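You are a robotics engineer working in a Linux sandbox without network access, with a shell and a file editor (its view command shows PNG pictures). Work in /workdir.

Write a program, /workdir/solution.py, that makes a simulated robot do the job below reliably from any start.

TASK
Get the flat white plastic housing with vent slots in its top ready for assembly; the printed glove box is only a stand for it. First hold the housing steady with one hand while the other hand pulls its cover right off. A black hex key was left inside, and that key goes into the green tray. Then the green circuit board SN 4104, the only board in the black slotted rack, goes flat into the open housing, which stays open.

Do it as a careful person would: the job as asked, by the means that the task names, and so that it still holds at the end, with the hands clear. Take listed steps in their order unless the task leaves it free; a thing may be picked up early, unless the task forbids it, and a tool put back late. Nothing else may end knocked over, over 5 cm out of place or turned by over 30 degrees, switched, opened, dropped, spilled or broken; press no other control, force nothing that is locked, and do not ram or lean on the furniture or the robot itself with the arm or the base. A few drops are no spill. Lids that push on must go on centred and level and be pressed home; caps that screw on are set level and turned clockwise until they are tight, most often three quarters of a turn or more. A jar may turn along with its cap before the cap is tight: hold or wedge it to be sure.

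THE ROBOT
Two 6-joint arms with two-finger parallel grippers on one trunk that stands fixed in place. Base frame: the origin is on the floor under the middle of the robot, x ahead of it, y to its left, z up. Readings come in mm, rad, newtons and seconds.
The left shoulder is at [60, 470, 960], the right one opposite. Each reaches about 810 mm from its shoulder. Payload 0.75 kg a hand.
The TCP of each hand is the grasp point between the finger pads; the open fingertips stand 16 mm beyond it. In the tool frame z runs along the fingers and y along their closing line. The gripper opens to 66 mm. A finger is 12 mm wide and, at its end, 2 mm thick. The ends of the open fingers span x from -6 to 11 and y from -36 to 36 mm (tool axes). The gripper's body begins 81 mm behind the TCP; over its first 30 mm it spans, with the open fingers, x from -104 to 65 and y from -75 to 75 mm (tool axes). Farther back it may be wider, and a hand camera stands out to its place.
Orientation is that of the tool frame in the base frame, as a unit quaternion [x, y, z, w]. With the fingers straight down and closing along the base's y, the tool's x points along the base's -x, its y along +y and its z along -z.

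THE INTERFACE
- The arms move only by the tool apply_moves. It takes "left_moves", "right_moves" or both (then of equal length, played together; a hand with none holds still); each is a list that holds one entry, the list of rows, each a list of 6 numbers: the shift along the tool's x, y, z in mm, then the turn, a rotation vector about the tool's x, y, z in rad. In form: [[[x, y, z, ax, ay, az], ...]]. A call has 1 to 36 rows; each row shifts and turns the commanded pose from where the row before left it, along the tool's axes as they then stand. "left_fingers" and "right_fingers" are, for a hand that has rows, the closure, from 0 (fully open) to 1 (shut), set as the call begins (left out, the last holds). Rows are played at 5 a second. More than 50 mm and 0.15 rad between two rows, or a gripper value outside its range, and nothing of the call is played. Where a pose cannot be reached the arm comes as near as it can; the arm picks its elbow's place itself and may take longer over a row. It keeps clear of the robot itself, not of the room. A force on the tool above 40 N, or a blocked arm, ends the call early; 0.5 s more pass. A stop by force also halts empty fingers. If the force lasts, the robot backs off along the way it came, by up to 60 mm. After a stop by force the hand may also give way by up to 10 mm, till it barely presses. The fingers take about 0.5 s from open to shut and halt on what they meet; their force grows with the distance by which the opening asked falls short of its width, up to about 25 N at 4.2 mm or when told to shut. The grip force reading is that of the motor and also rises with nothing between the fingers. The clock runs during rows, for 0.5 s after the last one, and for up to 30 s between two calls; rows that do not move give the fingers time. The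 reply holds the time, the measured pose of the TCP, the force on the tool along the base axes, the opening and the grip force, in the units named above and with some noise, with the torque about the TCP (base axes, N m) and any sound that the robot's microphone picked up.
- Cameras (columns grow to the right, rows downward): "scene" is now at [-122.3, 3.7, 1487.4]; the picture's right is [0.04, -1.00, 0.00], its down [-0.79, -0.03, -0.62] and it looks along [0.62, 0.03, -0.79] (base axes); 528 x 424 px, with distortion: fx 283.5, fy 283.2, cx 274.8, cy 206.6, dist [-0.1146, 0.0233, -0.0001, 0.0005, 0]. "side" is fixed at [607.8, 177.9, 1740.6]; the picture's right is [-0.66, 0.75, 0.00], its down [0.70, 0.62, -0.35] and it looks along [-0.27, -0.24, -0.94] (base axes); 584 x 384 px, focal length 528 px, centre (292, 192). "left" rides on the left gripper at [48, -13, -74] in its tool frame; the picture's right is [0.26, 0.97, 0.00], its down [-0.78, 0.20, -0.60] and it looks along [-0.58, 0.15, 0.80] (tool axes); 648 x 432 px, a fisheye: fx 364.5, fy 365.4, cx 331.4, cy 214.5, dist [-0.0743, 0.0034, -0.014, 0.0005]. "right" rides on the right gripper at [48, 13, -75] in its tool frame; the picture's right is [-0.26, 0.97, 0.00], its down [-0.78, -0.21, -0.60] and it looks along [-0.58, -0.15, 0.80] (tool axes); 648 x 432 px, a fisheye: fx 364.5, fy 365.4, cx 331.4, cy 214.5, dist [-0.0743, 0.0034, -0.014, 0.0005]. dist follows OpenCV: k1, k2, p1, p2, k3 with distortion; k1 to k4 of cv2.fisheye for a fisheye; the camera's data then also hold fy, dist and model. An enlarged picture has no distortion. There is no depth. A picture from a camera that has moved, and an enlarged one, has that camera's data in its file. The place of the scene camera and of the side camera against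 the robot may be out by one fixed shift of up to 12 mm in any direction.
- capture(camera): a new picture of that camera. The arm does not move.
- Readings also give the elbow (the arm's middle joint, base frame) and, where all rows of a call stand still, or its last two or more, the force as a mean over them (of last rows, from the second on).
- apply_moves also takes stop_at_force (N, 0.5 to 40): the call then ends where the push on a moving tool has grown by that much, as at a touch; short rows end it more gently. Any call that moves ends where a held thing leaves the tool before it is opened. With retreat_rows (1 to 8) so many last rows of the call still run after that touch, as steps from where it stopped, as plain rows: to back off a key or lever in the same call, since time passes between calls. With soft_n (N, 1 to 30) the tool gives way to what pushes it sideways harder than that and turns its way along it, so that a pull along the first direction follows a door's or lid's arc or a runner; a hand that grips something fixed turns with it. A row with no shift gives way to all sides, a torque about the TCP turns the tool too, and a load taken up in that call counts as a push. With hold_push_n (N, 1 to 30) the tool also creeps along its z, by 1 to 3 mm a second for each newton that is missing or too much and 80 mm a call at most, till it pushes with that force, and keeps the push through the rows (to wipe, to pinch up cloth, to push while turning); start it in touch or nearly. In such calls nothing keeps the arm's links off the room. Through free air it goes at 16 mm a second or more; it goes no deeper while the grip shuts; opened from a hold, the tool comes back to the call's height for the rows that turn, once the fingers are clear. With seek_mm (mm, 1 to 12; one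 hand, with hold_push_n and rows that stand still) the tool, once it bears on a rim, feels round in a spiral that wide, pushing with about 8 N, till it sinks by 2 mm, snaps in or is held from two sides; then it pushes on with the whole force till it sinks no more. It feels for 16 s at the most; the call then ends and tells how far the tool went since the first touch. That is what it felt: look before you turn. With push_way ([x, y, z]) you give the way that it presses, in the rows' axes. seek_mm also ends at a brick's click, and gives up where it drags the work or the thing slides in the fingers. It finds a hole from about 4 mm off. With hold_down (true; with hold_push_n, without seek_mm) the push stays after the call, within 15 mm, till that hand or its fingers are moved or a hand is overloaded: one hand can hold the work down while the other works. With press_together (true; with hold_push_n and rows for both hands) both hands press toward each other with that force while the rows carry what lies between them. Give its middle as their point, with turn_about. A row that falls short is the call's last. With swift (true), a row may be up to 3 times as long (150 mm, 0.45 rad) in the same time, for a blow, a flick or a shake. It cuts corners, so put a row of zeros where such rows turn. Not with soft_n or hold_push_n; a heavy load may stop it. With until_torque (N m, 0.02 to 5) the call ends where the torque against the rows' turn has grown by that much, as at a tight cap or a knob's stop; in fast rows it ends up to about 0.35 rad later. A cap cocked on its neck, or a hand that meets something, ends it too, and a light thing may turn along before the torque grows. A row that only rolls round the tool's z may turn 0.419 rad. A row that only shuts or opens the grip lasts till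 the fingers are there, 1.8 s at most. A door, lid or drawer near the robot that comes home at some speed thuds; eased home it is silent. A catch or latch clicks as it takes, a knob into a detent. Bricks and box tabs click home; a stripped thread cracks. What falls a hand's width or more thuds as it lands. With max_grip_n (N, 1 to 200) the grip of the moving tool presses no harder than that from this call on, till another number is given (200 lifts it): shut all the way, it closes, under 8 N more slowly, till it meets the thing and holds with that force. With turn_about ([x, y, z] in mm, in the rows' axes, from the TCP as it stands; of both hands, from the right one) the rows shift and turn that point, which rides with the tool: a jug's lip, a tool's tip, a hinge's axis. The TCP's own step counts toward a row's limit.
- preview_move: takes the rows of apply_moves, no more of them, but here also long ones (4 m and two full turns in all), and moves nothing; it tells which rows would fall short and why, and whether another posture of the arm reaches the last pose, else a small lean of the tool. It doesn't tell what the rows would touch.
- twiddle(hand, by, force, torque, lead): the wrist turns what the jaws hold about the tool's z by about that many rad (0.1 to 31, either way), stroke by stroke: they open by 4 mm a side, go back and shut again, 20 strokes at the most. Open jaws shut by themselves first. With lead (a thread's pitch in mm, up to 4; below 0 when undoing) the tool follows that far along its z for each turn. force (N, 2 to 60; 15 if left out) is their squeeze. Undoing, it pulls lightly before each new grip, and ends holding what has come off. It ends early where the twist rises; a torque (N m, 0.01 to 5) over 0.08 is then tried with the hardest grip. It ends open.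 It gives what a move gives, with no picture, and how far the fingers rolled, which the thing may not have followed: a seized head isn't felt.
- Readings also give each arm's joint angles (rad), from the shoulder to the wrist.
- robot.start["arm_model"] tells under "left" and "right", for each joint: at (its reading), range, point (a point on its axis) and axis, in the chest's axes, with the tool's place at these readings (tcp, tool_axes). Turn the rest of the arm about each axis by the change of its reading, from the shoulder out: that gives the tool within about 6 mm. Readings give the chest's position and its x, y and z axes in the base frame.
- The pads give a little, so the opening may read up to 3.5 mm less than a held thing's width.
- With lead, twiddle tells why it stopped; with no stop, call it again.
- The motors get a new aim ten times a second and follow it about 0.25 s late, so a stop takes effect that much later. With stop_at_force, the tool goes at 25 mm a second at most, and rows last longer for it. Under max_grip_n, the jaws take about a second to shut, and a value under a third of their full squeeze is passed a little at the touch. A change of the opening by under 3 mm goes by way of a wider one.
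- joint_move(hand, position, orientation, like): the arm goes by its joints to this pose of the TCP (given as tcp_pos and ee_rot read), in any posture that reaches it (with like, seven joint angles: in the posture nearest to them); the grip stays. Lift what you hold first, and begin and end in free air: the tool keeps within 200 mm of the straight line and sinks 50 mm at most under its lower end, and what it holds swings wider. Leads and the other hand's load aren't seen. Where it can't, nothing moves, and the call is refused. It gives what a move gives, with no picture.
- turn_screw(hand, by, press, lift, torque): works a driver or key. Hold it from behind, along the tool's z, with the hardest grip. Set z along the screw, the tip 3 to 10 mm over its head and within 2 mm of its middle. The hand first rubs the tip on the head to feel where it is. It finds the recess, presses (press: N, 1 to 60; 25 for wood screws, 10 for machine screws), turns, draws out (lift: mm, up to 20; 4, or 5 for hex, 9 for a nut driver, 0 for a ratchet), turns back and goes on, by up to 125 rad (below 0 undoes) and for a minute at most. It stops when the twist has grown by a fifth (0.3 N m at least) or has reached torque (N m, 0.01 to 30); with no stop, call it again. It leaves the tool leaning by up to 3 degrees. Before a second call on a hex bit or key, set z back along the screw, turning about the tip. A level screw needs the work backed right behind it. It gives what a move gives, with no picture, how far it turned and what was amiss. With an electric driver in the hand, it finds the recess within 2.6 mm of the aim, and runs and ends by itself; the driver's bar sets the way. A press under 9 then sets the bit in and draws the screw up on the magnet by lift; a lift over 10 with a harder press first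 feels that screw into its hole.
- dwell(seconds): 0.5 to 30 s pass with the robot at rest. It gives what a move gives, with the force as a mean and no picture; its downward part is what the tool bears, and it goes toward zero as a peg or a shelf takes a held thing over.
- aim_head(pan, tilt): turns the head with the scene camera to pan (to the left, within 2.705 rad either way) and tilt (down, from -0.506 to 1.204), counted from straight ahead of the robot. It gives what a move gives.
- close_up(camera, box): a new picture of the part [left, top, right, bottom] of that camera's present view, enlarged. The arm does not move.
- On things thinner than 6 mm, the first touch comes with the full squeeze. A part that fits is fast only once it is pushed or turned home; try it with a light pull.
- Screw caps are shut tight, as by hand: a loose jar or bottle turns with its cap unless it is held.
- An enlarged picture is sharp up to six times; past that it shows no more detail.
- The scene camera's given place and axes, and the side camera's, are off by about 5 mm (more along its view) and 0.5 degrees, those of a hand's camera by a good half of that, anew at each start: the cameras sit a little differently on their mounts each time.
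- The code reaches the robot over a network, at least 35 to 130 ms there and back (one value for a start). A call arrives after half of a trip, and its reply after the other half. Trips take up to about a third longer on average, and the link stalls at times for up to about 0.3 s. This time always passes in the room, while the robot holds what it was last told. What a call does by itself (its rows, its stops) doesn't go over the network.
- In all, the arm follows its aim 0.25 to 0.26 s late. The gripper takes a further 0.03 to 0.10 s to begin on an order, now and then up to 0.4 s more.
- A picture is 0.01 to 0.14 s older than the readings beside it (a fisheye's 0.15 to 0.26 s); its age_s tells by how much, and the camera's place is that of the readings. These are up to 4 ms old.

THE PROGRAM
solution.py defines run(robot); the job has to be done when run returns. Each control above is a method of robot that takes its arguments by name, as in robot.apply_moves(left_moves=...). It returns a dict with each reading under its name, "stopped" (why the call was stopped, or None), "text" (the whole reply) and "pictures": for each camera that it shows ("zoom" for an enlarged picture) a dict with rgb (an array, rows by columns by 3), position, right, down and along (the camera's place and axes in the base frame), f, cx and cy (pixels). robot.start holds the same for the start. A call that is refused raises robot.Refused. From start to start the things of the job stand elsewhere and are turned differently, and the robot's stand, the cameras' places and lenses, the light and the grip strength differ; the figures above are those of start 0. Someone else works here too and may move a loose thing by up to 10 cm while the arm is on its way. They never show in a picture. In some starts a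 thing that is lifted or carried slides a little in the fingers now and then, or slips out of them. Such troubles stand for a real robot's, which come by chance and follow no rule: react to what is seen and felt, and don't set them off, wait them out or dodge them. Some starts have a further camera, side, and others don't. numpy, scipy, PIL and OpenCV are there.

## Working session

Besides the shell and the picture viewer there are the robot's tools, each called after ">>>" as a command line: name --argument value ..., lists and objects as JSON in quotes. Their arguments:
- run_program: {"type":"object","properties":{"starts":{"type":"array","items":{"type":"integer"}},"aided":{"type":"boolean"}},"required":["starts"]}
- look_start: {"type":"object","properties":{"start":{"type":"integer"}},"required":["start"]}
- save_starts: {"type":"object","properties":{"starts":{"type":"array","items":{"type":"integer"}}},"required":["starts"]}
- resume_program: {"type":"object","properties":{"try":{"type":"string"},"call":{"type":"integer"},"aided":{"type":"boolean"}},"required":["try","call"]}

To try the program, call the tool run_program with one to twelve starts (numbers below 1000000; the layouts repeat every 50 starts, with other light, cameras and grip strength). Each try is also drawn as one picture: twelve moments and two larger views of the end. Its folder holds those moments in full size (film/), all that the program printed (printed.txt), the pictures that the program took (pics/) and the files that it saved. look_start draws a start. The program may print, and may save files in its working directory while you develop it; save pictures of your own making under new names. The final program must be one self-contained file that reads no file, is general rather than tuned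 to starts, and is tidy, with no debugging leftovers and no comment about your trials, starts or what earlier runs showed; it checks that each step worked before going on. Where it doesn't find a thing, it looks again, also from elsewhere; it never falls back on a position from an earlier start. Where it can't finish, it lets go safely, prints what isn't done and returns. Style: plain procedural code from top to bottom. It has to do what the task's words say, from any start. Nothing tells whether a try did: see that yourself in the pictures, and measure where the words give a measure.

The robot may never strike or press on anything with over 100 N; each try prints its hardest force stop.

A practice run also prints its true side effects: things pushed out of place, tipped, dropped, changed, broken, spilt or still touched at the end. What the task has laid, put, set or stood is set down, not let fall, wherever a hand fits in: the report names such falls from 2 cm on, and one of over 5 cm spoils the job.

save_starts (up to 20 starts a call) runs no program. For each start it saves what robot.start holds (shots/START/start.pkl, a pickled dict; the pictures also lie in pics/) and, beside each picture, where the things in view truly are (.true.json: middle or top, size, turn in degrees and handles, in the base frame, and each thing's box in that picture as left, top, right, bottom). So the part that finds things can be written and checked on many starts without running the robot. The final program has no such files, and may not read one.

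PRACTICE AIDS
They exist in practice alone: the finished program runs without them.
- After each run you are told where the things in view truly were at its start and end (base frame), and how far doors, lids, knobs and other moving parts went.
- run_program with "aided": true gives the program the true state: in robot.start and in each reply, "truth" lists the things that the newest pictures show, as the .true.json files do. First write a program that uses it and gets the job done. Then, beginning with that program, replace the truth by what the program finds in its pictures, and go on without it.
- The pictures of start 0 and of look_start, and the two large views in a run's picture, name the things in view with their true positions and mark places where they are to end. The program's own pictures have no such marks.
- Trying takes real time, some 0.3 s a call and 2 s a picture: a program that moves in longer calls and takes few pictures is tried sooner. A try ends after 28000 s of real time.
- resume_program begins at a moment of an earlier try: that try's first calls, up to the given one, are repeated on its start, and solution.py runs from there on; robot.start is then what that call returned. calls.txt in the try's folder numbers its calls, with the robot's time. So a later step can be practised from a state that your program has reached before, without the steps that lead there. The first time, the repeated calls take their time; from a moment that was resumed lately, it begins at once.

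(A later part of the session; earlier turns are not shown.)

```bash
cd /workdir; cat src/p1.py
```

```text
# ---------------------------------------------------------------- pictures

def project(camera, points):
    x, y, z = at(inv(camera['pose']), np.atleast_2d(points)).T
    k = camera.get('dist')
    if camera.get('model') == 'fisheye':
        radius = np.hypot(x, y) + 1e-9
        angle = np.arctan2(radius, z)
        scale = angle * np.polyval([k[3], k[2], k[1], k[0], 1], np.minimum(angle, 1.2) ** 2) / radius
    else:
        scale = 1 / np.maximum(z, 1e-3)
        if k is not None:
            scale = scale * np.polyval([k[4], k[1], k[0], 1], np.minimum((x * x + y * y) * scale ** 2, 2.5))
    return np.column_stack([camera['cx'] + camera['f'] * x * scale,
                            camera['cy'] + camera.get('fy', camera['f']) * y * scale])


def as_camera(picture):
    axes = np.column_stack([picture['right'], picture['down'], picture['along']])
    return dict(picture, pose=pose(axes, picture['position']), grey=picture['rgb'].astype(np.float32).mean(2))


def placed(name, camera):
    """The camera at its present place; that of a hand follows from the hand's corrected pose."""
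    return dict(camera, pose=hand_pose(name) @ ARMS[name]['mount']) if name in ARMS else camera


def capture(name):
    STATE['lenses'][name] = as_camera(STATE['robot'].capture(camera=name)['pictures'][name])
    return placed(name, STATE['lenses'][name])


def close_up(name, centre, radius):
    """An enlarged picture of what lies within radius of centre, or None if that is out of view."""
    lens = placed(name, STATE['lenses'][name])
    middle = project(lens, centre)[0]
    half = lens['f'] * np.arctan(radius / norm(centre - lens['pose'][:3, 3]))
    size = np.array(lens['rgb'].shape[1::-1])
    box = np.concatenate([np.clip(middle - half, 0, size), np.clip(middle + half, 0, size)])
    if min(box[2:] - box[:2]) < 20:
        return None
    reply = STATE['robot'].close_up(camera=name, box=[int(edge) for edge in box])
    return placed(name, as_camera(reply['pictures']['zoom']))


def plan_view(camera, frame, half, scale, layer='grey'):
    """The picture redrawn on the frame's xy plane, scale pixels to the mm: rows along its x, columns along its y."""
    steps = (np.arange(int(2 * half * scale)) + 0.5) / scale - half
    x, y = np.meshgrid(steps, steps, indexing='ij')
    pixels = project(camera, at(frame, np.column_stack([x.ravel(), y.ravel(), 0 * x.ravel()])))
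    return cv2.remap(camera[layer], np.clip(pixels, -9, 9999).astype(np.float32).reshape(*x.shape, 2), None,
                     cv2.INTER_LINEAR)


def plan_points(frame, half, scale, cells):
    cells = np.atleast_2d(cells)
    return at(frame, np.column_stack([(cells + 0.5) / scale - half, np.zeros(len(cells))]))


def disc(pixels):
    return cv2.getStructuringElement(cv2.MORPH_ELLIPSE, (int(pixels) | 1,) * 2)


# ---------------------------------------------------------------- fitting a thing's edges to a picture

def edge(start, end, bright, step=3.0, trim=0.0):
    """Samples of a straight edge: point, direction, and the side that is brighter."""
    start, end = np.array(start, float), np.array(end, float)
    length, way = norm(end - start), unit(end - start)
    along = np.linspace(trim, length - trim, int((length - 2 * trim) / step) + 2)
    return np.column_stack([start + along[:, None] * way, np.tile([*way, *bright], (len(along), 1))])


def rectangle(x0, x1, y0, y1, z, inside, step, trim):
    """The edges of a rectangle that is brighter (inside 1) or darker (-1) than its surroundings."""
    sides = [([x0, y0, z], [x0, y1, z], X), ([x1, y0, z], [x1, y1, z], -X),
             ([x0, y0, z], [x1, y0, z], Y), ([x0, y1, z], [x1, y1, z], -Y)]
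    return np.vstack([edge(a, b, inside * way, step, min(trim, norm(np.subtract(b, a)) / 2.2)) for a, b, way in sides])


def seek_edges(camera, frame, edges, reach, either=False):
    """Looks across each sample for the strongest step in brightness within reach (mm)."""
    pixels = project(camera, at(frame, edges[:, :3]))
    along = project(camera, at(frame, edges[:, :3] + 0.1 * edges[:, 3:6])) - pixels
    along /= norm(along, axis=1, keepdims=True) + 1e-12
    across = along[:, ::-1] * [-1, 1]
    per_mm = 10 * ((project(camera, at(frame, edges[:, :3] + 0.1 * edges[:, 6:9])) - pixels) * across).sum(1)
    across *= np.sign(per_mm)[:, None]
    span = np.clip(reach * np.abs(per_mm), 1.5, 40)[:, None]
    steps = np.arange(-np.ceil(span.max()) - 2, np.ceil(span.max()) + 2.1, 0.5)
    lines = pixels[:, None] + steps[None, :, None] * across[:, None]
    profile = sum(map_coordinates(camera['grey'], (lines + aside * along[:, None]).T[::-1], order=1, cval=np.nan).T
                  for aside in (-1.5, 0, 1.5)) / 3
    slope = np.nan_to_num(2 * gaussian_filter1d(profile, 1.6, axis=1, order=1))
    slope = np.where(np.reshape(either, (-1, 1)), np.abs(slope), slope)
    peaks = (slope >= np.roll(slope, 1, 1)) & (slope >= np.roll(slope, -1, 1)) & (np.abs(steps) <= span)
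    best = np.clip(np.where(peaks, slope * (1 - 0.5 * (steps / span) ** 2), 0).argmax(1), 1, len(steps) - 2)
    before, top, after = (slope[np.arange(len(edges)), best + i] for i in (-1, 0, 1))
    offset = steps[best] + 0.25 * (before - after) / np.minimum(before - 2 * top + after, -1e-9)
    seen = peaks[np.arange(len(edges)), best] & (top > 1.2) & (np.abs(per_mm) > 0.25)
    return pixels + offset[:, None] * across, across, seen


def fit_pose(camera, frame, points, pixels, across, spread, stiffness):
    """Moves the frame till its points show at the pixels, measured across; stiffness holds back turns and shifts."""
    moved = np.zeros(6)
    for _ in range(6):
        world = at(frame, points)
        shown = project(camera, world)
        miss = ((pixels - shown) * across).sum(1)
        slope = np.column_stack([((project(camera, world + 0.01 * way) - shown) * across).sum(1) * 100
                                 for way in (X, Y, Z)])
        jacobian = np.hstack([np.cross(world - frame[:3, 3], slope), slope])
        weight = 1 / (1 + (miss / spread) ** 2) ** 2
        change = np.linalg.solve(jacobian.T @ (jacobian * weight[:, None]) + np.diag(stiffness),
                                 jacobian.T @ (weight * miss) - stiffness * moved)
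        moved += change
        frame = pose(Rotation.from_rotvec(change[:3]).as_matrix() @ frame[:3, :3], frame[:3, 3] + change[3:])
    return frame, miss


FREE = np.array([30, 30, 30, 1e-3, 1e-3, 1e-3])
HARDLY_TURNED = np.array([1e4, 1e4, 1e4, 0.05, 0.05, 0.05])
LEVEL = np.array([1e9, 1e9, 300, 0.05, 0.05, 0.05])
ON_THE_LEVEL = np.array([1e9, 1e9, 300, 0.05, 0.05, 1e5])
SHIFTED_ONLY = np.array([1e9, 1e9, 1e9, 0.05, 0.05, 1e5])


def fit_edges(camera, frame, edges, reaches, stiffness=FREE, either=False):
    """Refines a pose by its edges. Returns it with the share of the samples in view that lie on an edge."""
    for reach in reaches:
        pixels, across, seen = seek_edges(camera, frame, edges, reach, either)
        if seen.sum() < 12:
            return frame, 0.0
        per_mm = camera['f'] / norm(frame[:3, 3] - camera['pose'][:3, 3])
        frame, miss = fit_pose(camera, frame, edges[seen, :3], pixels[seen], across[seen],
                               max(0.4, 0.25 * reach * per_mm), stiffness)
    in_view = np.all((pixels > 0) & (pixels < camera['grey'].shape[::-1]), axis=1)
    return frame, float((np.abs(miss) < max(1.0, 0.3 * per_mm)).sum() / max(in_view.sum(), 0.4 * len(edges)))


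def contrast(camera, frame, edges, shifts, limit):
    """For each shift of the frame, the mean step in brightness over its edges."""
    sides = []
    for side in (1, -1):
        points = at(frame, edges[:, :3] + side * edges[:, 6:9])[None] + shifts[:, None]
        pixels = project(camera, points.reshape(-1, 3))
        sides.append(map_coordinates(camera['grey'], pixels.T[::-1], order=1, cval=np.nan).reshape(len(shifts), -1))
    return np.clip(np.nan_to_num(sides[0] - sides[1]), -limit / 3, limit).mean(1)


def ridges(view, scale, width):
    """How much brighter each pixel is than the ground beside it, for things narrower than width."""
    grey = cv2.GaussianBlur(view.astype(np.float32).min(2), (0, 0), 0.5 * scale)
    return cv2.morphologyEx(grey, cv2.MORPH_TOPHAT, disc(width * scale))


def match_boxes(camera, plane, half, scale, features, boxes, headings):
    """Where on the plane a pattern of boxes (x0, x1, y0, y1, z, colour) matches the features best: score and pose."""
    layers = cv2.GaussianBlur(features(plan_view(camera, plane, half, scale, 'rgb'), scale), (0, 0), 1.5 * scale)
    sight = at(inv(plane), camera['pose'][:3, 3])
    results = []
    for angle in headings:
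        corners = [np.array([[x0, y0, z], [x0, y1, z], [x1, y1, z], [x1, y0, z]]) @ turn(Z, angle).T
                   - z * sight / sight[2] for x0, x1, y0, y1, z, _ in boxes]
        middle = int((np.abs(corners).max() + 4) * scale)
        pattern = np.zeros((2 * middle + 1, 2 * middle + 1, *layers.shape[2:]), np.uint8)
        for box, points in zip(boxes, corners):
            cv2.fillConvexPoly(pattern, (16 * (points[:, 1::-1] * scale + middle)).astype(np.int32), box[5], shift=4)
        pattern = cv2.GaussianBlur(pattern.astype(np.float32), (0, 0), 1.5 * scale)
        scores = cv2.matchTemplate(layers, pattern, cv2.TM_CCOEFF_NORMED)
        scores[cv2.matchTemplate(layers, pattern, cv2.TM_CCOEFF) < 0.02 * pattern.var() * pattern.size] = 0
        cell = np.add(np.unravel_index(scores.argmax(), scores.shape), middle)
        results.append((scores.max(), pose(plane[:3, :3] @ turn(Z, angle), plan_points(plane, half, scale, cell)[0])))
    return max(results, key=lambda result: result[0])


# ---------------------------------------------------------------- the hand's own fingers

FINGER_EDGES = np.vstack([line for side in (-1, 1) for line in (
    edge([-6.1, side * 33.2, -4], [-17, side * 36.05, -36], [-0.5, -0.8 * side, 0], 2),
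    edge([5.45, side * 36, -3], [10, side * 45.25, -25], [0.7, 0, 0.7], 2),
    edge([-3, side * 32.95, 0], [3, side * 32.95, 0], [0, -0.9 * side, 0.4], 1.5))])


def calibrate_mount(hand, picture):
    """Sets the camera's place on the hand by where the open fingers show. Tells whether they showed well."""
    camera = dict(picture, pose=ARMS[hand]['mount'], grey=60 * np.log(picture['grey'] + 15))
    steps = np.arange(-8, 8.1, 0.8)
    shifts = np.array([[a, b, c] for a in steps for b in steps for c in np.arange(-9, 9.1, 1.5)])
    shifts = shifts @ camera['pose'][:3, :3].T
    fingers = pose(origin=shifts[contrast(camera, pose(), FINGER_EDGES, shifts, 30).argmax()])
    fingers, share = fit_edges(camera, fingers, FINGER_EDGES, (1.5, 1, 0.7), HARDLY_TURNED)
    if share > 0.85:
        ARMS[hand]['mount'] = inv(fingers) @ camera['pose']
    return share > 0.85


# ---------------------------------------------------------------- the cover

HALF_DEPTH, HALF_WIDTH, WALL = 64.0, 71.5, 4.0
TRAY_HALF, TRAY_HEIGHT, TRAY_FLOOR, RACK_HEIGHT = 72.0, 25.0, 4.0, 60.0
RIM_Z, FLOOR_Z, STAND_Z, BENCH_Z = -6.0, -30.0, -34.0, -100.0
SLOT_ENDS = np.array([[x, y, 0] for y in np.arange(-30, 31, 6) for x in (-5, 45)])
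SLOT_EDGES = np.vstack([rectangle(-5, 45, y - 1, y + 1, 0, -1, 6, 2) for y in SLOT_ENDS[::2, 1]])
COVER_EDGES = np.vstack([SLOT_EDGES, rectangle(-63.5, 63.5, -71, 71, -0.7, 1, 4, 6)])


def find_slot_ends(camera, plane, half, scale=2):
    """The ends of eleven evenly spaced thin dark bars on a bright ground, or None."""
    view = cv2.GaussianBlur(plan_view(camera, plane, half, scale), (0, 0), 0.45 * scale)
    ground = cv2.morphologyEx(view, cv2.MORPH_CLOSE, disc(5 * scale))
    for level in (0.06, 0.03, 0.1, 0.015):
        dark = (ground - view > level * ground) & (ground > 90)
        _, labels, stats, _ = cv2.connectedComponentsWithStats(dark.astype(np.uint8))
        bars = []
        for label in np.flatnonzero((stats[:, 4] > 30 * scale ** 2) & (stats[:, 4] < 300 * scale ** 2)):
            cells = np.argwhere(labels == label)
            spread, ways = np.linalg.eigh(np.cov(cells.T / scale))
            way = ways[:, 1] * np.sign(ways[0, 1] + 1e-9)
            along = (cells - cells.mean(0)) @ way
            if 36 < np.ptp(along) / scale < 68 and spread[0] < 2.2:
                bars.append(plan_points(plane, half, scale, cells.mean(0) + np.outer([along.min(), along.max()], way)))
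        for bar in bars:
            way = unit(bar[1] - bar[0])
            offsets = np.mean(bars, 1) - bar.mean(0)
            aside = offsets @ np.cross(plane[:3, 2], way)
            row = np.flatnonzero((np.abs(offsets @ way) < 12) & (aside > -1) & (aside < 78))
            row = row[np.argsort(aside[row])]
            if len(row) == 11 and np.ptp(np.diff(aside[row])) < 2.5:
                return np.array(bars)[row].reshape(-1, 3)
    return None


def find_cover(camera, guess, half=140):
    """The pose of the middle of the cover's top, by its vent slots and outline, or None."""
    ends = None if camera is None else find_slot_ends(camera, guess, half)
    if ends is None:
        return None
    way = unit((ends[1::2] - ends[::2]).mean(0))
    axes = np.column_stack([way, np.cross(guess[:3, 2], way), guess[:3, 2]])
    cover = pose(axes, ends.mean(0) - axes @ SLOT_ENDS.mean(0))
    cover, _ = fit_pose(camera, cover, np.tile(SLOT_ENDS, (2, 1)), np.tile(project(camera, ends), (2, 1)),
                        np.repeat(np.eye(2), len(ends), 0), 1e3, FREE * 10)
    cover, share = fit_edges(camera, cover, SLOT_EDGES, (2, 1.2))
    return fit_edges(camera, cover, COVER_EDGES, (2.5, 1.5, 1))[0] if share > 0.4 else None


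# ---------------------------------------------------------------- the open housing

def rim_outline(inset, inside):
    """The edges of the housing's outline with its round corners, drawn in by inset."""
    x, y, radius = HALF_DEPTH - 8, HALF_WIDTH - 8, 8 - inset
    corners = [[*np.sign(way) * [x, y, 0] + radius * way + Z * RIM_Z, *np.cross(Z, way), *-inside * way]
               for way in turn(Z[None] * np.arange(0.5, 12)[:, None], 30) @ X]
    return np.vstack([rectangle(-x - radius, x + radius, -y - radius, y + radius, RIM_Z, inside, 3, radius), corners])


RIM_EDGES = np.vstack([rim_outline(0.3, 1), rim_outline(WALL, -1)])
RIGHT_WALL_EDGES = edge([-52, WALL - HALF_WIDTH, RIM_Z], [52, WALL - HALF_WIDTH, RIM_Z], -Y)


def find_right_wall(camera, housing, stiffness=ON_THE_LEVEL):
    """The housing's pose by the inner edge of the wall that the pushed cover has laid bare, or None."""
    if camera is None:
        return None
    edges = RIGHT_WALL_EDGES
    shifts = np.outer(np.arange(-10, 10.1, 0.5), housing[:3, 1])
    housing = shifted(housing, shifts[contrast(camera, housing, edges, shifts, 60).argmax()])
    housing, share = fit_edges(camera, housing, edges, (2.5, 1.5, 1), stiffness + [0, 0, 0, 1e3, 0, 0])
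    STATE['dbg'] = share
    return housing if share > 0.35 else None


def match_rim(camera, guess, slack):
    """Where in the plane of the guess, and rather near it, the edges match the white rim best: score and pose."""
    view = plan_view(camera, shifted(guess, Z * RIM_Z), slack + 100, 1)
    white = np.percentile(view, 98)
    slopes = np.dstack(np.gradient(cv2.GaussianBlur(np.maximum(view, 0.8 * white), (0, 0), 0.9)))
    matches = []
    for angle in np.arange(-12, 12.1, 1.5) if slack > 20 else (-1.5, 0, 1.5):
        scores = 0
        for point, _, bright in RIM_EDGES.reshape(-1, 3, 3) @ turn(Z, angle).T:
            row, column = (point[:2] + 100).astype(int)
            steps = slopes[row:row + 2 * slack + 1, column:column + 2 * slack + 1] @ bright[:2]
            scores = scores + np.clip(steps, -3, 3) + steps * (1.5 if abs(bright[0] * bright[1]) > 0.25 else 0.3)
        scores = scores * np.where(norm(np.indices(scores.shape) - slack, axis=0) < 16, 1, 0.75)
        shift = np.subtract(np.unravel_index(scores.argmax(), scores.shape), slack)
        matches.append((scores.max() / len(RIM_EDGES), guess @ pose(turn(Z, angle), [*shift, 0])))
    return max(matches, key=lambda match: match[0])


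def find_rim(camera, guess):
    """A score and the open housing's pose, level and at the height of the guess."""
    score, housing = match_rim(camera, guess, 110)
    return score, fit_edges(camera, housing, RIM_EDGES, (1.5, 1.2, 1), ON_THE_LEVEL)[0]


def find_rim_close_by(camera, guess):
    """The open housing's full pose within 15 mm of the guess, or None where its rim doesn't show clearly."""
    if camera is None:
        return None
    fits = [fit_edges(camera, match_rim(camera, shifted(guess, Z * rise), 15)[1], RIM_EDGES, (2, 1.5, 1))
            for rise in range(-9, 10, 3)]
    scores = [share * contrast(camera, housing, RIM_EDGES, np.zeros((1, 3)), 25)[0] for housing, share in fits]
    STATE['dbg'] = round(float(max(scores)), 1)
    return fits[np.argmax(scores)][0] if max(scores) > 7 else None


# ---------------------------------------------------------------- the key, the tray and room on the bench

KEY_EDGES = np.vstack([line for side in (-1, 1) for line in (
    edge([-22, 2.7 * side, 0], [55, 2.7 * side, 0], side * Y), edge([2.7 * side - 34, 12, 0], [2.7 * side - 34, 30, 0], side * X, 2))]
    + [edge([58, -1, 0], [58, 1, 0], X, 0.7), edge([-35, 32.5, 0], [-33, 32.5, 0], Y, 0.7)])
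KEY_MIDDLE = np.array([10.5, 15, 0])


def fit_key(camera, guess, stiffness=ON_THE_LEVEL):
    """The key's pose within some mm of the guess, or None."""
    if camera is None:
        return None
    steps = np.arange(-8, 8.1, 1.0)
    shifts = np.array([[x, y, 0] for x in steps for y in steps])
    key = shifted(guess, shifts[contrast(camera, guess, KEY_EDGES, shifts, 40).argmax()])
    key, share = fit_edges(dict(camera, grey=camera['rgb'].max(2).astype(np.float32)), key, KEY_EDGES, (4, 3, 2, 1.5), stiffness)
    STATE['dbg'] = share
    return key if share > 0.4 else None


def find_key(camera, floor, within, stiffness=ON_THE_LEVEL):
    """The key's pose, or None. Its origin is on the long arm beside the centre of mass, its x runs to that arm's end."""
    if camera is None:
        return None
    half, scale = within + 60, 2
    plane = shifted(floor, Z * 2.5)
    view = cv2.GaussianBlur(plan_view(camera, plane, half, scale, 'rgb').max(2).astype(np.float32), (0, 0), 1)
    ground = cv2.morphologyEx(view, cv2.MORPH_CLOSE, disc(14 * scale))
    _, labels, stats, _ = cv2.connectedComponentsWithStats((view < 0.65 * ground).astype(np.uint8))
    for label in np.flatnonzero((stats[:, 4] > 300 * scale ** 2) & (stats[:, 4] < 1500 * scale ** 2)):
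        points = (np.argwhere(labels == label) + 0.5) / scale - half
        bands = []
        for angle in range(180):
            aside = points @ turn(Z, angle)[:2, 1]
            counts = np.convolve(np.bincount((2 * (aside - aside.min())).astype(int)), np.ones(14), 'same')
            bands.append((counts.max(), angle, aside.min() + counts.argmax() / 2))
        _, angle, middle = max(bands)
        along, aside = (points @ turn(Z, angle)[:2, :2]).T
        arm = np.abs(aside - middle) < 5
        if np.abs(points.mean(0)).max() < within and 60 < np.ptp(along[arm]) < 125 and 0.5 < arm.mean() < 0.97:
            ahead, left = np.sign(along[arm].mean() - along.mean()), np.sign(aside.mean() - aside[arm].mean())
            origin = [np.median(along[~arm]) + 34 * ahead, aside[arm].mean(), 0]
            key = fit_key(camera, plane @ pose(turn(Z, angle)) @ pose(np.diag([ahead, left, ahead * left]), origin), stiffness)
            if key is not None:
                return key
    return None


def greenness(view):
    red, green, blue = cv2.GaussianBlur(view.astype(np.float32), (0, 0), 1).transpose(2, 0, 1)
    return (green - np.maximum(red, blue)) / (green + 20)


def find_tray(camera, plane, half):
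    """The pose of the middle of the green tray's rim, taken to lie in the plane, or None."""
    if camera is None:
        return None
    green = greenness(plan_view(camera, plane, half, 1, 'rgb')) > 0.2
    green = cv2.morphologyEx(cv2.medianBlur(green.astype(np.uint8), 5), cv2.MORPH_CLOSE, disc(27))
    _, labels, stats, _ = cv2.connectedComponentsWithStats(green)
    for label in 1 + np.argsort(-stats[1:, 4])[:3]:
        middle, size, angle = cv2.minAreaRect(np.argwhere(labels == label))
        STATE['dbg'] = round(size[0]), round(size[1]), int(stats[label, 4])
        if 120 < min(size) and max(size) < 195 and stats[label, 4] > 11000:
            return pose(plane[:3, :3] @ turn(Z, angle), plan_points(plane, half, 1, middle)[0])
    return None


def bench_room(camera, plane, half, scale):
    """For each cell of the plan view, how far the bare bench reaches round it. The plane's origin is on the bench."""
    view = cv2.GaussianBlur(plan_view(camera, plane, half, scale, 'rgb').astype(np.float32), (0, 0), 2.5 * scale)
    smooth = (cv2.morphologyEx(np.log(view + 20), cv2.MORPH_GRADIENT, disc(3)).max(2) < 0.06) & (view.min(2) > 50)
    _, labels = cv2.connectedComponents(smooth.astype(np.uint8), connectivity=4)
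    near = norm(np.indices(smooth.shape) / scale - half, axis=0) < 220
    bench = labels == np.bincount(labels[near & smooth], minlength=2).argmax()
    bench = cv2.morphologyEx(bench.astype(np.uint8), cv2.MORPH_CLOSE, disc(14 * scale))
    return cv2.distanceTransform(np.pad(bench, 1), cv2.DIST_L2, 5)[1:-1, 1:-1] / scale


# ---------------------------------------------------------------- the circuit board

BOARD_DEPTH, BOARD_WIDTH, BOARD_THICKNESS = 55.0, 62.5, 1.6
BOARD_OUTLINE = rectangle(-BOARD_DEPTH, BOARD_DEPTH, -BOARD_WIDTH, BOARD_WIDTH, 0, 1, 4, 9)
SHIELDS = [(-46.1, -15.7, y - 17.06, y + 17.06) for y in (-22, 18.06)]
SHIELD_WINDOWS = [(x, x + 12.05, y, y + 13.9) for x0, _, y0, _ in SHIELDS
                  for x in (x0 + 2.1, x0 + 16.25) for y in (y0 + 2.1, y0 + 18.1)]
LABEL = (-10.8, -1.6, -40.1, -9.9)
CAN_EDGES = np.array([[x + 3.2 * way[0], y + 3.2 * way[1], 11, *np.cross(Z, way), *-way]
                      for x, y in ((12, 36), (35, 43), (15, -46)) for way in turn(Z[None] * np.arange(8)[:, None], 45) @ X])
BOARD_EDGES = np.vstack([BOARD_OUTLINE, CAN_EDGES, rectangle(*LABEL, 0, 1, 3, 1.5)]
                        + [rectangle(*shield, 3.8, 1, 3, 2) for shield in SHIELDS]
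                        + [rectangle(*window, 3.8, -1, 4, 3) for window in SHIELD_WINDOWS])
BOARD_BOXES = ([(*shield, 4, (200, 0)) for shield in SHIELDS] + [(*window, 4, (0, 0)) for window in SHIELD_WINDOWS]
               + [(*LABEL, 0, (150, 0)), (-32, -8, 45, 54, 5, (200, 0)),
                  (3, 19, 7.5, 16.5, 8, (0, 250)), (4.5, 21.5, -10, -2, 8, (0, 250))])


def board_features(view, scale):
    red, green, blue = view.astype(np.float32).transpose(2, 0, 1)
    yellow = np.clip((np.minimum(red, green) - blue) / (green + 30) - 0.15, 0, 0.35) / 0.35
    return np.dstack([2 * np.minimum(ridges(view, scale, 13), 100), 250 * yellow])


def find_board(camera, guess, half, rises=(0,), headings=range(0, 360, 8), stiffness=FREE):
    """The pose of the middle of the board's top, by its shield frames, label and yellow capacitors, or None."""
    def match(planes, half, scale, headings):
        return max((match_boxes(camera, plane, half, scale, board_features, BOARD_BOXES, headings) for plane in planes),
                   key=lambda result: result[0])

    if camera is None:
        return None
    _, board = match([guess @ pose(origin=Z * rise) for rise in rises], half, 0.8, headings)
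    sight = (board[:3, 3] - camera['pose'][:3, 3]) / 30
    score, board = match([shifted(board, step * sight) for step in range(-2, 3)], 90, 1.2, range(-4, 5, 2))
    either = np.arange(len(BOARD_EDGES)) < len(BOARD_OUTLINE)
    fits = [fit_edges(camera, board, BOARD_EDGES, (2.5, 2.5, 2, 1.2, 1.2), stiffness, either)]
    for lean in (24, 12, 9, 9, 6, 6, 4) if stiffness is FREE and score > 0.38 else ():
        if fits[-1][1] > 0.8:
            break
        leaning = [board @ pose(turn(axis, angle)) for axis in (X, Y) for angle in (-lean, lean)] + [board]
        better = match([shifted(plane, lean / 9 * step * sight) for plane in leaning for step in (-1, -0.5, 0, 0.5, 1)],
                       90, 1, np.linspace(-lean, lean, 2 * (lean // 8) + 3))
        if better[0] > score + 0.002:
            score, board = better
            fits.append(fit_edges(camera, board, BOARD_EDGES, (2.5, 2.5, 2, 1.2, 1.2), stiffness, either))
    board, share = max(fits, key=lambda fit: fit[1])
    STATE['dbg'] = round(float(score), 2), round(share, 2), len(fits)
    return board if score > 0.4 and share > 0.3 else None
```

```bash
cd /workdir; cat src/p3.py; sed -n 1,260p src/p4.py
```

```text
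# ---------------------------------------------------------------- looking round

def set_up(robot):
    STATE.update(robot=robot, reply=robot.start, heard=[], floor=shoulder('left')[2], cover=None,
                 lenses={name: as_camera(picture) for name, picture in robot.start['pictures'].items()})
    for hand in SIDE:
        joints = read_joints(hand)
        ARMS[hand] = dict(order=joints + JOINT_SAG, aim=joints, way=np.zeros(6, int), stiction=np.zeros(2),
                          loaded=False, closure=0.0, mount=inv(read_pose(hand)) @ STATE['lenses'][hand]['pose'])
        forget_errors(hand)


def park(hand):
    home = pose(pointing(0, 90), [230, -560 * SIDE[hand], 1120])
    if norm(tip(hand) - home[:3, 3]) > 30:
        travel(hand, home)


def check_cameras():
    """Each hand's camera looks at its open fingers, from further places if the ground behind them is too dark."""
    for hand in SIDE:
        park(hand)
        brightest = 0
        for ahead, inward in ((0, 0), (40, -60), (40, 90), (80, 200)):
            move(hand, pose(pointing(0, 90), [230 + ahead, (inward - 560) * SIDE[hand], 1120]), width=OPENING)
            picture = capture(hand)
            brightest = np.maximum(brightest, picture['grey'])
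            if calibrate_mount(hand, dict(picture, grey=brightest)):
                break
        park(hand)
    return True


def scene_close_up(centre, radius):
    """Turns the head to a place and enlarges it."""
    way = centre - STATE['lenses']['scene']['pose'][:3, 3]
    STATE['robot'].aim_head(pan=float(np.arctan2(way[1], way[0])), tilt=float(np.arctan2(-way[2], norm(way[:2]))))
    capture('scene')
    return close_up('scene', centre, radius)


def survey_shut_housing():
    """Enlarges the brightest patches within reach till one shows the vent slots. Returns the housing's pose."""
    plane = pose(origin=[430, 0, shoulder('left')[2] - 60])
    for head_tilt in (0.85, 0.7, 1.0, 0.85):
        STATE['robot'].aim_head(pan=0.0, tilt=head_tilt)
        whiteness = cv2.blur(plan_view(capture('scene'), plane, 300, 0.25, 'rgb').min(2).astype(np.float32), (24, 24))
        whiteness -= 0.3 * norm(np.indices(whiteness.shape) - len(whiteness) / 2, axis=0)
        for _ in range(6):
            cell = np.unravel_index(whiteness.argmax(), whiteness.shape)
            guess = pose(origin=plan_points(plane, 300, 0.25, np.array(cell))[0])
            cover = find_cover(scene_close_up(guess[:3, 3], 140), guess)
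            if cover is not None:
                camera = scene_close_up(cover[:3, 3], 110)
                closer = find_cover(camera, levelled(cover))
                cover = cover if closer is None else closer
                STATE.update(top=STATE.get('top', cover[2, 3]), floor=STATE.get('top', cover[2, 3]) + 35)
                sight = (cover - camera['pose'])[:3, 3]
                return shifted(levelled(cover), sight * (STATE['top'] - cover[2, 3]) / sight[2])
            cv2.circle(whiteness, cell[::-1], 28, 0, -1)
    raise RuntimeError('the housing with its vent slots is not in sight')


def survey_open_housing():
    """The open housing's pose by the scene camera, whose view the hands must leave free."""
    guess, found = STATE['housing'], []
    for ahead in (0, -30, 30):
        found.append(find_rim(scene_close_up(at(guess, [ahead, 0, 0]), 180), guess))
        score, housing = max(found, key=lambda result: result[0])
        if score > 3.5:
            break
    if score < 1:
        raise RuntimeError('the open housing is not in sight')
    STATE['housing'] = housing
    return housing


def survey_tray(housing):
    for aside, half in ((270, 260), (100, 520)):
        plane = shifted(housing, [0, aside, BENCH_Z + TRAY_HEIGHT / 2])
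        tray = find_tray(scene_close_up(plane[:3, 3], half), plane, half)
        if tray is not None:
            return shifted(tray, Z * TRAY_HEIGHT / 2)
    raise RuntimeError('the green tray is not in sight')


def survey_board(housing):
    """The board's pose by the scene camera, looked for ever more widely on the right hand's side, and the picture."""
    for ahead, aside, half in ((30, -290, 280), (0, -100, 280), (0, -480, 280)):
        plane = shifted(housing, [ahead, aside, BENCH_Z + RACK_HEIGHT / 2])
        camera = scene_close_up(plane[:3, 3], half)
        board = find_board(camera, plane, half + 30)
        if board is not None:
            return levelled(board) if tilt(board) < 5 else board, camera
    raise RuntimeError('the circuit board is not in sight')


def view_poses(hand, axes, target, floor):
    """Hand poses with these axes, above floor, from which the camera sees the target past the fingers."""
    for aside in (0, -14, 14, -26, 26):
        for ahead in (17, 10, 26, 36):
            for distance in (200, 170, 150, 230, 260):
                sight = axes @ unit([-np.tan(np.radians(ahead)), np.tan(np.radians(aside - 7 * SIDE[hand])), 1])
                view = pose(axes, target - distance * sight - axes @ ARMS[hand]['mount'][:3, 3])
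                if view[2, 3] > floor:
                    yield view


def go_to_view(hand, axes, target, floor, width=OPENING, load=NOTHING):
    for reach in (570, FULL_REACH - 6):
        view = first_reachable(hand, view_poses(hand, axes[:3, :3], target, floor), reach)
        if view is not None:
            return travel(hand, view, width, load)
    raise RuntimeError(f'the {hand} hand cannot get a view of {target.round()}')


def wall_axes(pitch, lean):
    """Fingers astride a wall that runs along x, dipping by pitch in its plane and leaning across it; camera on top."""
    return turn(X, lean) @ pointing(0, pitch, 180)


def lowest_corner(axes):
    return 4.85 * abs(axes[2, 0])


def housing_boxes(housing, thing, margin=3):
    """What the hand has to keep out of: for a thing in the housing its walls, else all of it and its stand."""
    top = RIM_Z + margin
    if np.all(np.abs((inv(housing) @ thing)[:2, 3]) < [HALF_DEPTH, HALF_WIDTH]):
        x, y = HALF_DEPTH - WALL - margin, HALF_WIDTH - WALL - margin
        return [(housing, -x - 25, -x, -y, y, top), (housing, x, x + 25, -y, y, top),
                (housing, -x - 25, x + 25, -y - 25, -y, top), (housing, -x - 25, x + 25, y, y + 25, top),
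                (housing, -400, 400, -400, 400, STAND_Z + margin)]
    x, y = HALF_DEPTH + margin, HALF_WIDTH + margin
    return [(housing, -x, x, -y, y, top), (housing, -x - 10, x + 10, -y - 60, y + 60, STAND_Z)]


# ---------------------------------------------------------------- taking the cover off

BRACE_AXES = pointing(-90, 33, 180)
SLIDE = 28


def look_at_cover(hand, axes, guess):
    """The cover's pose as the hand sees it with these axes, or None."""
    radius = 110
    for _ in range(4):
        go_to_view(hand, axes, at(guess, [10, 0, 0]), STATE['top'] + 45)
        seen = find_cover(close_up(hand, guess[:3, 3], radius), guess, radius + 30)
        if seen is not None and radius == 110 and norm((seen - guess)[:2, 3]) < 35:
            return seen
        guess, radius = (guess, 220) if seen is None else (pose(guess, [*seen[:2, 3], STATE['top']]), 110)
    return None


def sight_shut_housing(hand, axes, housing):
    """Calibrates the arm on the shut housing, whose place the scene camera tells. Returns the housing's pose."""
    forget_errors(hand)
    for limit in (30, 60, 60):
        seen = look_at_cover(hand, axes, housing)
        if seen is not None and norm((seen - housing)[:2, 3]) < limit:
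            calibrate(hand, seen, housing)
            return housing
        park(hand)
        housing = survey_shut_housing()
    raise RuntimeError(f'the {hand} camera does not find the cover')


def brace(housing):
    """Sets both left fingertips against the housing's left wall, under the cover. Returns their place."""
    target = housing @ pose(BRACE_AXES, [0, HALF_WIDTH + 3, STAND_Z + 7.5])
    move('left', shifted(target, [0, 18, 22]), width=56)
    move('left', shifted(target, [0, 8, 1]), 10, 2.5)
    move('left', target, 5, [3, 1.5, 1.5])
    return target[:3, 3]


def withdraw_brace():
    shift_hand('left', [0, 30, 2], 10)
    shift_hand('left', [0, 10, 70])


def push_axes(housing):
    options = [housing @ pose(wall_axes(pitch, lean), [0, -HALF_WIDTH - 10, 0])
               for lean in (0, 8, 16, 24, 32) for pitch in (80, 70, 60, 50, 45)]
    for reach in (535, 555, 580):
        option = first_reachable('right', options, reach, [25 * Y])
        if option is not None:
            return option[:3, :3]
    raise RuntimeError('the housing is out of reach')


def approach_edge(cover, axes, height):
    """Sets the right fingertips before the cover's right edge, height above the rim. Returns the pose of the touch."""
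    touch = pose(axes, at(cover, [0, -HALF_WIDTH, RIM_Z + height + lowest_corner(axes)]) - 4 * Y)
    move('right', shifted(touch, [0, -16, 25]), width=3)
    move('right', shifted(touch, [0, -12, 0]), 8, [4, 3, 1.5])
    move('right', shifted(touch, [0, -3, 0]), 4, [3, 2, 0.9])
    return touch


def unlatch(touch, braced):
    """Pushes the cover's edge, with the left hand holding against it. Tells whether the fingertips got on."""
    outward = unit((touch[:3, 3] - shoulder('right')) * [1, 1, 0])
    yielding = unit(Y - 0.7 * outward * outward[1])
    for _ in range(16):
        advance = tip('right') - touch[:3, 3]
        if advance[1] > 9 or lag('right')[1] > 22:
            break
        nudge('right', 2.5 * yielding - X * np.clip(0.6 * advance[0], -1.5, 1.5))
        given = (tip('left') - braced) * [1, 1, 0]
        if norm(given) > 1.2:
            nudge('left', np.clip(-0.7 * given, -2, 2))
    got_on = (tip('right') - touch[:3, 3])[1] > 9
    if not got_on:
        shift_hand('right', -3 * Y)
    move('left', pose(aimed_pose('left'), braced + 20 * Y), 5)
    return got_on


def slide_cover(housing, touch, distance, expected):
    """Pushes the loose cover along the rim, then looks. Returns the poses of the housing and the cover."""
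    if distance:
        move('right', shifted(touch, Y * distance), 3, [6, 2.5, 6])
    shift_hand('right', [0, -4, 0])
    shift_hand('right', [0, -3, 50])
    cover = look_at_cover('right', wall_grip(housing), shifted(housing, Y * expected))
    if cover is None:
        raise RuntimeError('the right camera does not find the cover')
    bare = find_right_wall(close_up('right', housing[:3, 3], 110), housing)
    if bare is None:
        bare = housing if any('pop' in sound for sound in STATE['heard']) else cover
    return bare, cover


def wall_grip(housing, depth=13):
    options = [housing @ pose(wall_axes(pitch, lean), [-25, WALL / 2 - HALF_WIDTH, RIM_Z - depth])
               for lean, pitch in ((0, 80), (0, 70), (0, 60), (3, 60), (4, 52), (5, 45), (5, 40))]
    for reach in (550, 570, 590):
        grip = first_reachable('right', options, reach, [25 * Z])
        if grip is not None:
            return shifted(grip, Z * lowest_corner(grip))
    raise RuntimeError("the housing's wall is out of reach")


def overhang(housing, cover):
    return (inv(housing) @ cover)[1, 3]


def loosen_cover():
    """Unlatches the cover against the left hand and slides it aside. Notes where it and the housing then lie."""
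    height = 2.5
    for _ in range(6):
        housing = survey_shut_housing()
        home = sight_shut_housing('left', housing[:3, :3] @ BRACE_AXES, housing)
        braced, axes = brace(home), push_axes(home)
        housing = sight_shut_housing('right', axes, survey_shut_housing())
        if norm((housing - home)[:2, 3]) < 10:
            STATE.setdefault('home', home)
            touch = approach_edge(housing, axes, height)
            distance = SLIDE * unlatch(touch, braced)
            housing, cover = slide_cover(housing, touch, distance, distance)
            for _ in range(3):
                if 8 < overhang(housing, cover) < SLIDE - 5:
                    touch = approach_edge(pose(cover, [*cover[:2, 3], STATE['top']]), axes, height)
                    housing, cover = slide_cover(housing, touch, SLIDE + 1 - overhang(housing, cover), SLIDE)
            if overhang(housing, cover) > 15:
                STATE.update(housing=housing, cover=cover)
                return
            height += -2 if distance else 2
        withdraw_brace()
        park('right')
    raise RuntimeError('the cover does not come loose')


def hold_housing(housing):
    """Pinches the bare right wall, after a look from close by. Returns the housing's pose."""
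    for _ in range(4):
        travel('right', shifted(wall_grip(housing), Z * 36), 12)
        seen = find_right_wall(close_up('right', at(housing, [-10, -HALF_WIDTH, RIM_Z]), 60), housing, SHIFTED_ONLY)
        housing = housing if seen is None else seen
        grip = wall_grip(housing)
        move('right', shifted(grip, Z * 22), 8, [4, 1.2, 3])
        move('right', grip, 5)
        if tip('right')[2] < grip[2, 3] + 8 and 0.3 < set_fingers('right', 0) < WALL + 3:
            return housing
        set_fingers('right', 12)
        shift_hand('right', Z * 25)
    raise RuntimeError("the right hand gets no hold of the housing's wall")


def cover_rest(spot, azimuth, depth, slope, pitch, width, back=0):
    """The left hand's pose under the near edge of the cover, whose far edge is on the bench and which slopes so."""
    axes, way, length = pointing(azimuth, pitch, 90), turn(Z, azimuth) @ X, 2 * HALF_WIDTH - depth
    edge_place = spot + way * (HALF_WIDTH - back) + turn(Z, azimuth) @ turn(Y, slope) @ [-length, 0, 0] + 2 * Z
    return pose(axes, edge_place + axes[:, 1] * np.sign(axes[2, 1]) * width / 2)


def choose_cover_spot(tray, half=380, scale=0.5):
    """A bare place on the bench, and the way the hand has to point, for laying the cover down."""
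    plane = pose(origin=tray[:3, 3] - Z * TRAY_HEIGHT)
    room = bench_room(scene_close_up(plane[:3, 3] + 100 * Y, half), plane, half, scale)
    cells = np.argwhere(room[::5, ::5] > 98) * 5
    spots = plan_points(plane, half, scale, cells)
    costs = norm(spots - plane[:3, 3], axis=1) - 4 * np.minimum(room[tuple(cells.T)], 125)
    for least_room in (50, 0):
        for index in np.argsort(costs):
            for azimuth in (-90, -75, -60, -45, -30, -15, 0):
                behind = cells[index] - 170 * scale * turn(Z, azimuth)[:2, 0]
                rests = [shifted(cover_rest(spots[index], azimuth, 15, 32, 32, 3), Z * 70),
                         cover_rest(spots[index], azimuth, 15, 0, 70, OPENING, 40)]
                if map_coordinates(room, behind[:, None], order=0)[0] >= least_room and strain('left', *rests) < 50:
                    return spots[index], azimuth
    raise RuntimeError('there is no room on the bench for the cover')


def holds_cover():
    return 2.5 < opening('left') < 9


def pull_cover(housing):
    """Pinches the cover's overhang with the left hand and pulls it off. Returns how deep it is held, or None."""
    for _ in range(4):
        cover = look_at_cover('left', BRACE_AXES, STATE['cover'])
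        if cover is None or cover[2, 3] < STATE['top'] - 15 or tilt(cover) > 15:
            return None
        STATE['cover'], depth = cover, np.clip(overhang(housing, cover) - 5, 10, 20)
        pinch = cover @ pose(pointing(-90, 8, 90), [0, HALF_WIDTH - depth, -3])
        travel('left', shifted(pinch, [0, depth + 30, 50]), width=30)
        move('left', shifted(pinch, [0, depth + 12, 0]), 12, 3)
        move('left', pinch, 6, 3)
        set_fingers('left', 0)
        for pull, step in (([0, 25, 8], 5), ([0, 60, 45], 8), ([0, 150, 55], 15)):
            if holds_cover():
                move('left', shifted(pinch, pull), step)
        if holds_cover():
            return depth
        set_fingers('left', 30)
        withdraw_brace()
    raise RuntimeError('the left hand gets no hold of the cover')


def lay_cover(spot, azimuth, depth):
    """Sets the far edge on the bench, then lowers the near edge on the lower finger and draws that out."""
    corners = np.array([[x, 0, z] for x in (-HALF_DEPTH, HALF_DEPTH) for z in (0, 2 * HALF_WIDTH - depth)])
    touch = cover_rest(spot, azimuth, depth, 32, 32, 3)
    travel('left', pose(pointing(azimuth, 12, 90), touch[:3, 3] + Z * 75), load=corners, step=15)
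    move('left', shifted(touch, Z * 25), 12, 3)
    move('left', touch, 5)
    for width in (14, 30, OPENING):
        set_fingers('left', width, 2)
    for slope, pitch, back in ((11, 46, 0), (1, 62, 8), (0.5, 70, 40)):
        press_to('left', cover_rest(spot, azimuth, depth, slope, pitch, OPENING, back), 5)
    shift_hand('left', Z * 120, 25)


def release_housing(housing):
    """Draws the housing a little toward the arm that would otherwise have to stretch, and lets it go."""
    home = STATE['home'][:3, 3]
    right, left = (norm((home - shoulder(hand))[:2]) for hand in ('right', 'left'))
    wanted = (np.clip(right - 630, 0, 36) * unit([-0.45, -0.9, 0]) if right > left
              else np.clip(left - 640, 0, 36) * unit([-0.45, 0.9, 0]))
    shift = (home + wanted - housing[:3, 3]) * [1, 1, 0]
    if norm(wanted) > 8 or norm(shift) > 20:
        press_to('right', shifted(hand_pose('right'), shift), 4)
        STATE['housing'] = shifted(housing, shift)
    set_fingers('right', 14)
    shift_hand('right', Z * 50, 10)


def open_housing():
    """Takes the cover off the held housing and lays it on the bench. Tells whether the housing is open."""
    if STATE['cover'] is None:
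        loosen_cover()
    housing = hold_housing(STATE['housing'])
    grip = tip('right')
    withdraw_brace()
    park('left')
    spot, azimuth = choose_cover_spot(survey_tray(housing))
    depth = pull_cover(housing)
    if depth is not None:
        lay_cover(spot, azimuth, depth)
    release_housing(shifted(housing, (tip('right') - grip) * [1, 1, 0]))
    park('left')
    park('right')
    cover = find_cover(scene_close_up(STATE['housing'][:3, 3], 140), STATE['housing'])
    return cover is None or cover[2, 3] < STATE['top'] - 15


# ---------------------------------------------------------------- the hex key

def look_into_housing(hand, axes, housing):
    """A picture of the open housing with the hand in these axes. Calibrates the arm on the rim, if that shows well."""
    go_to_view(hand, axes, at(housing, [0, 0, -15]), STATE['top'] + 40)
    camera = close_up(hand, housing[:3, 3], 105)
```

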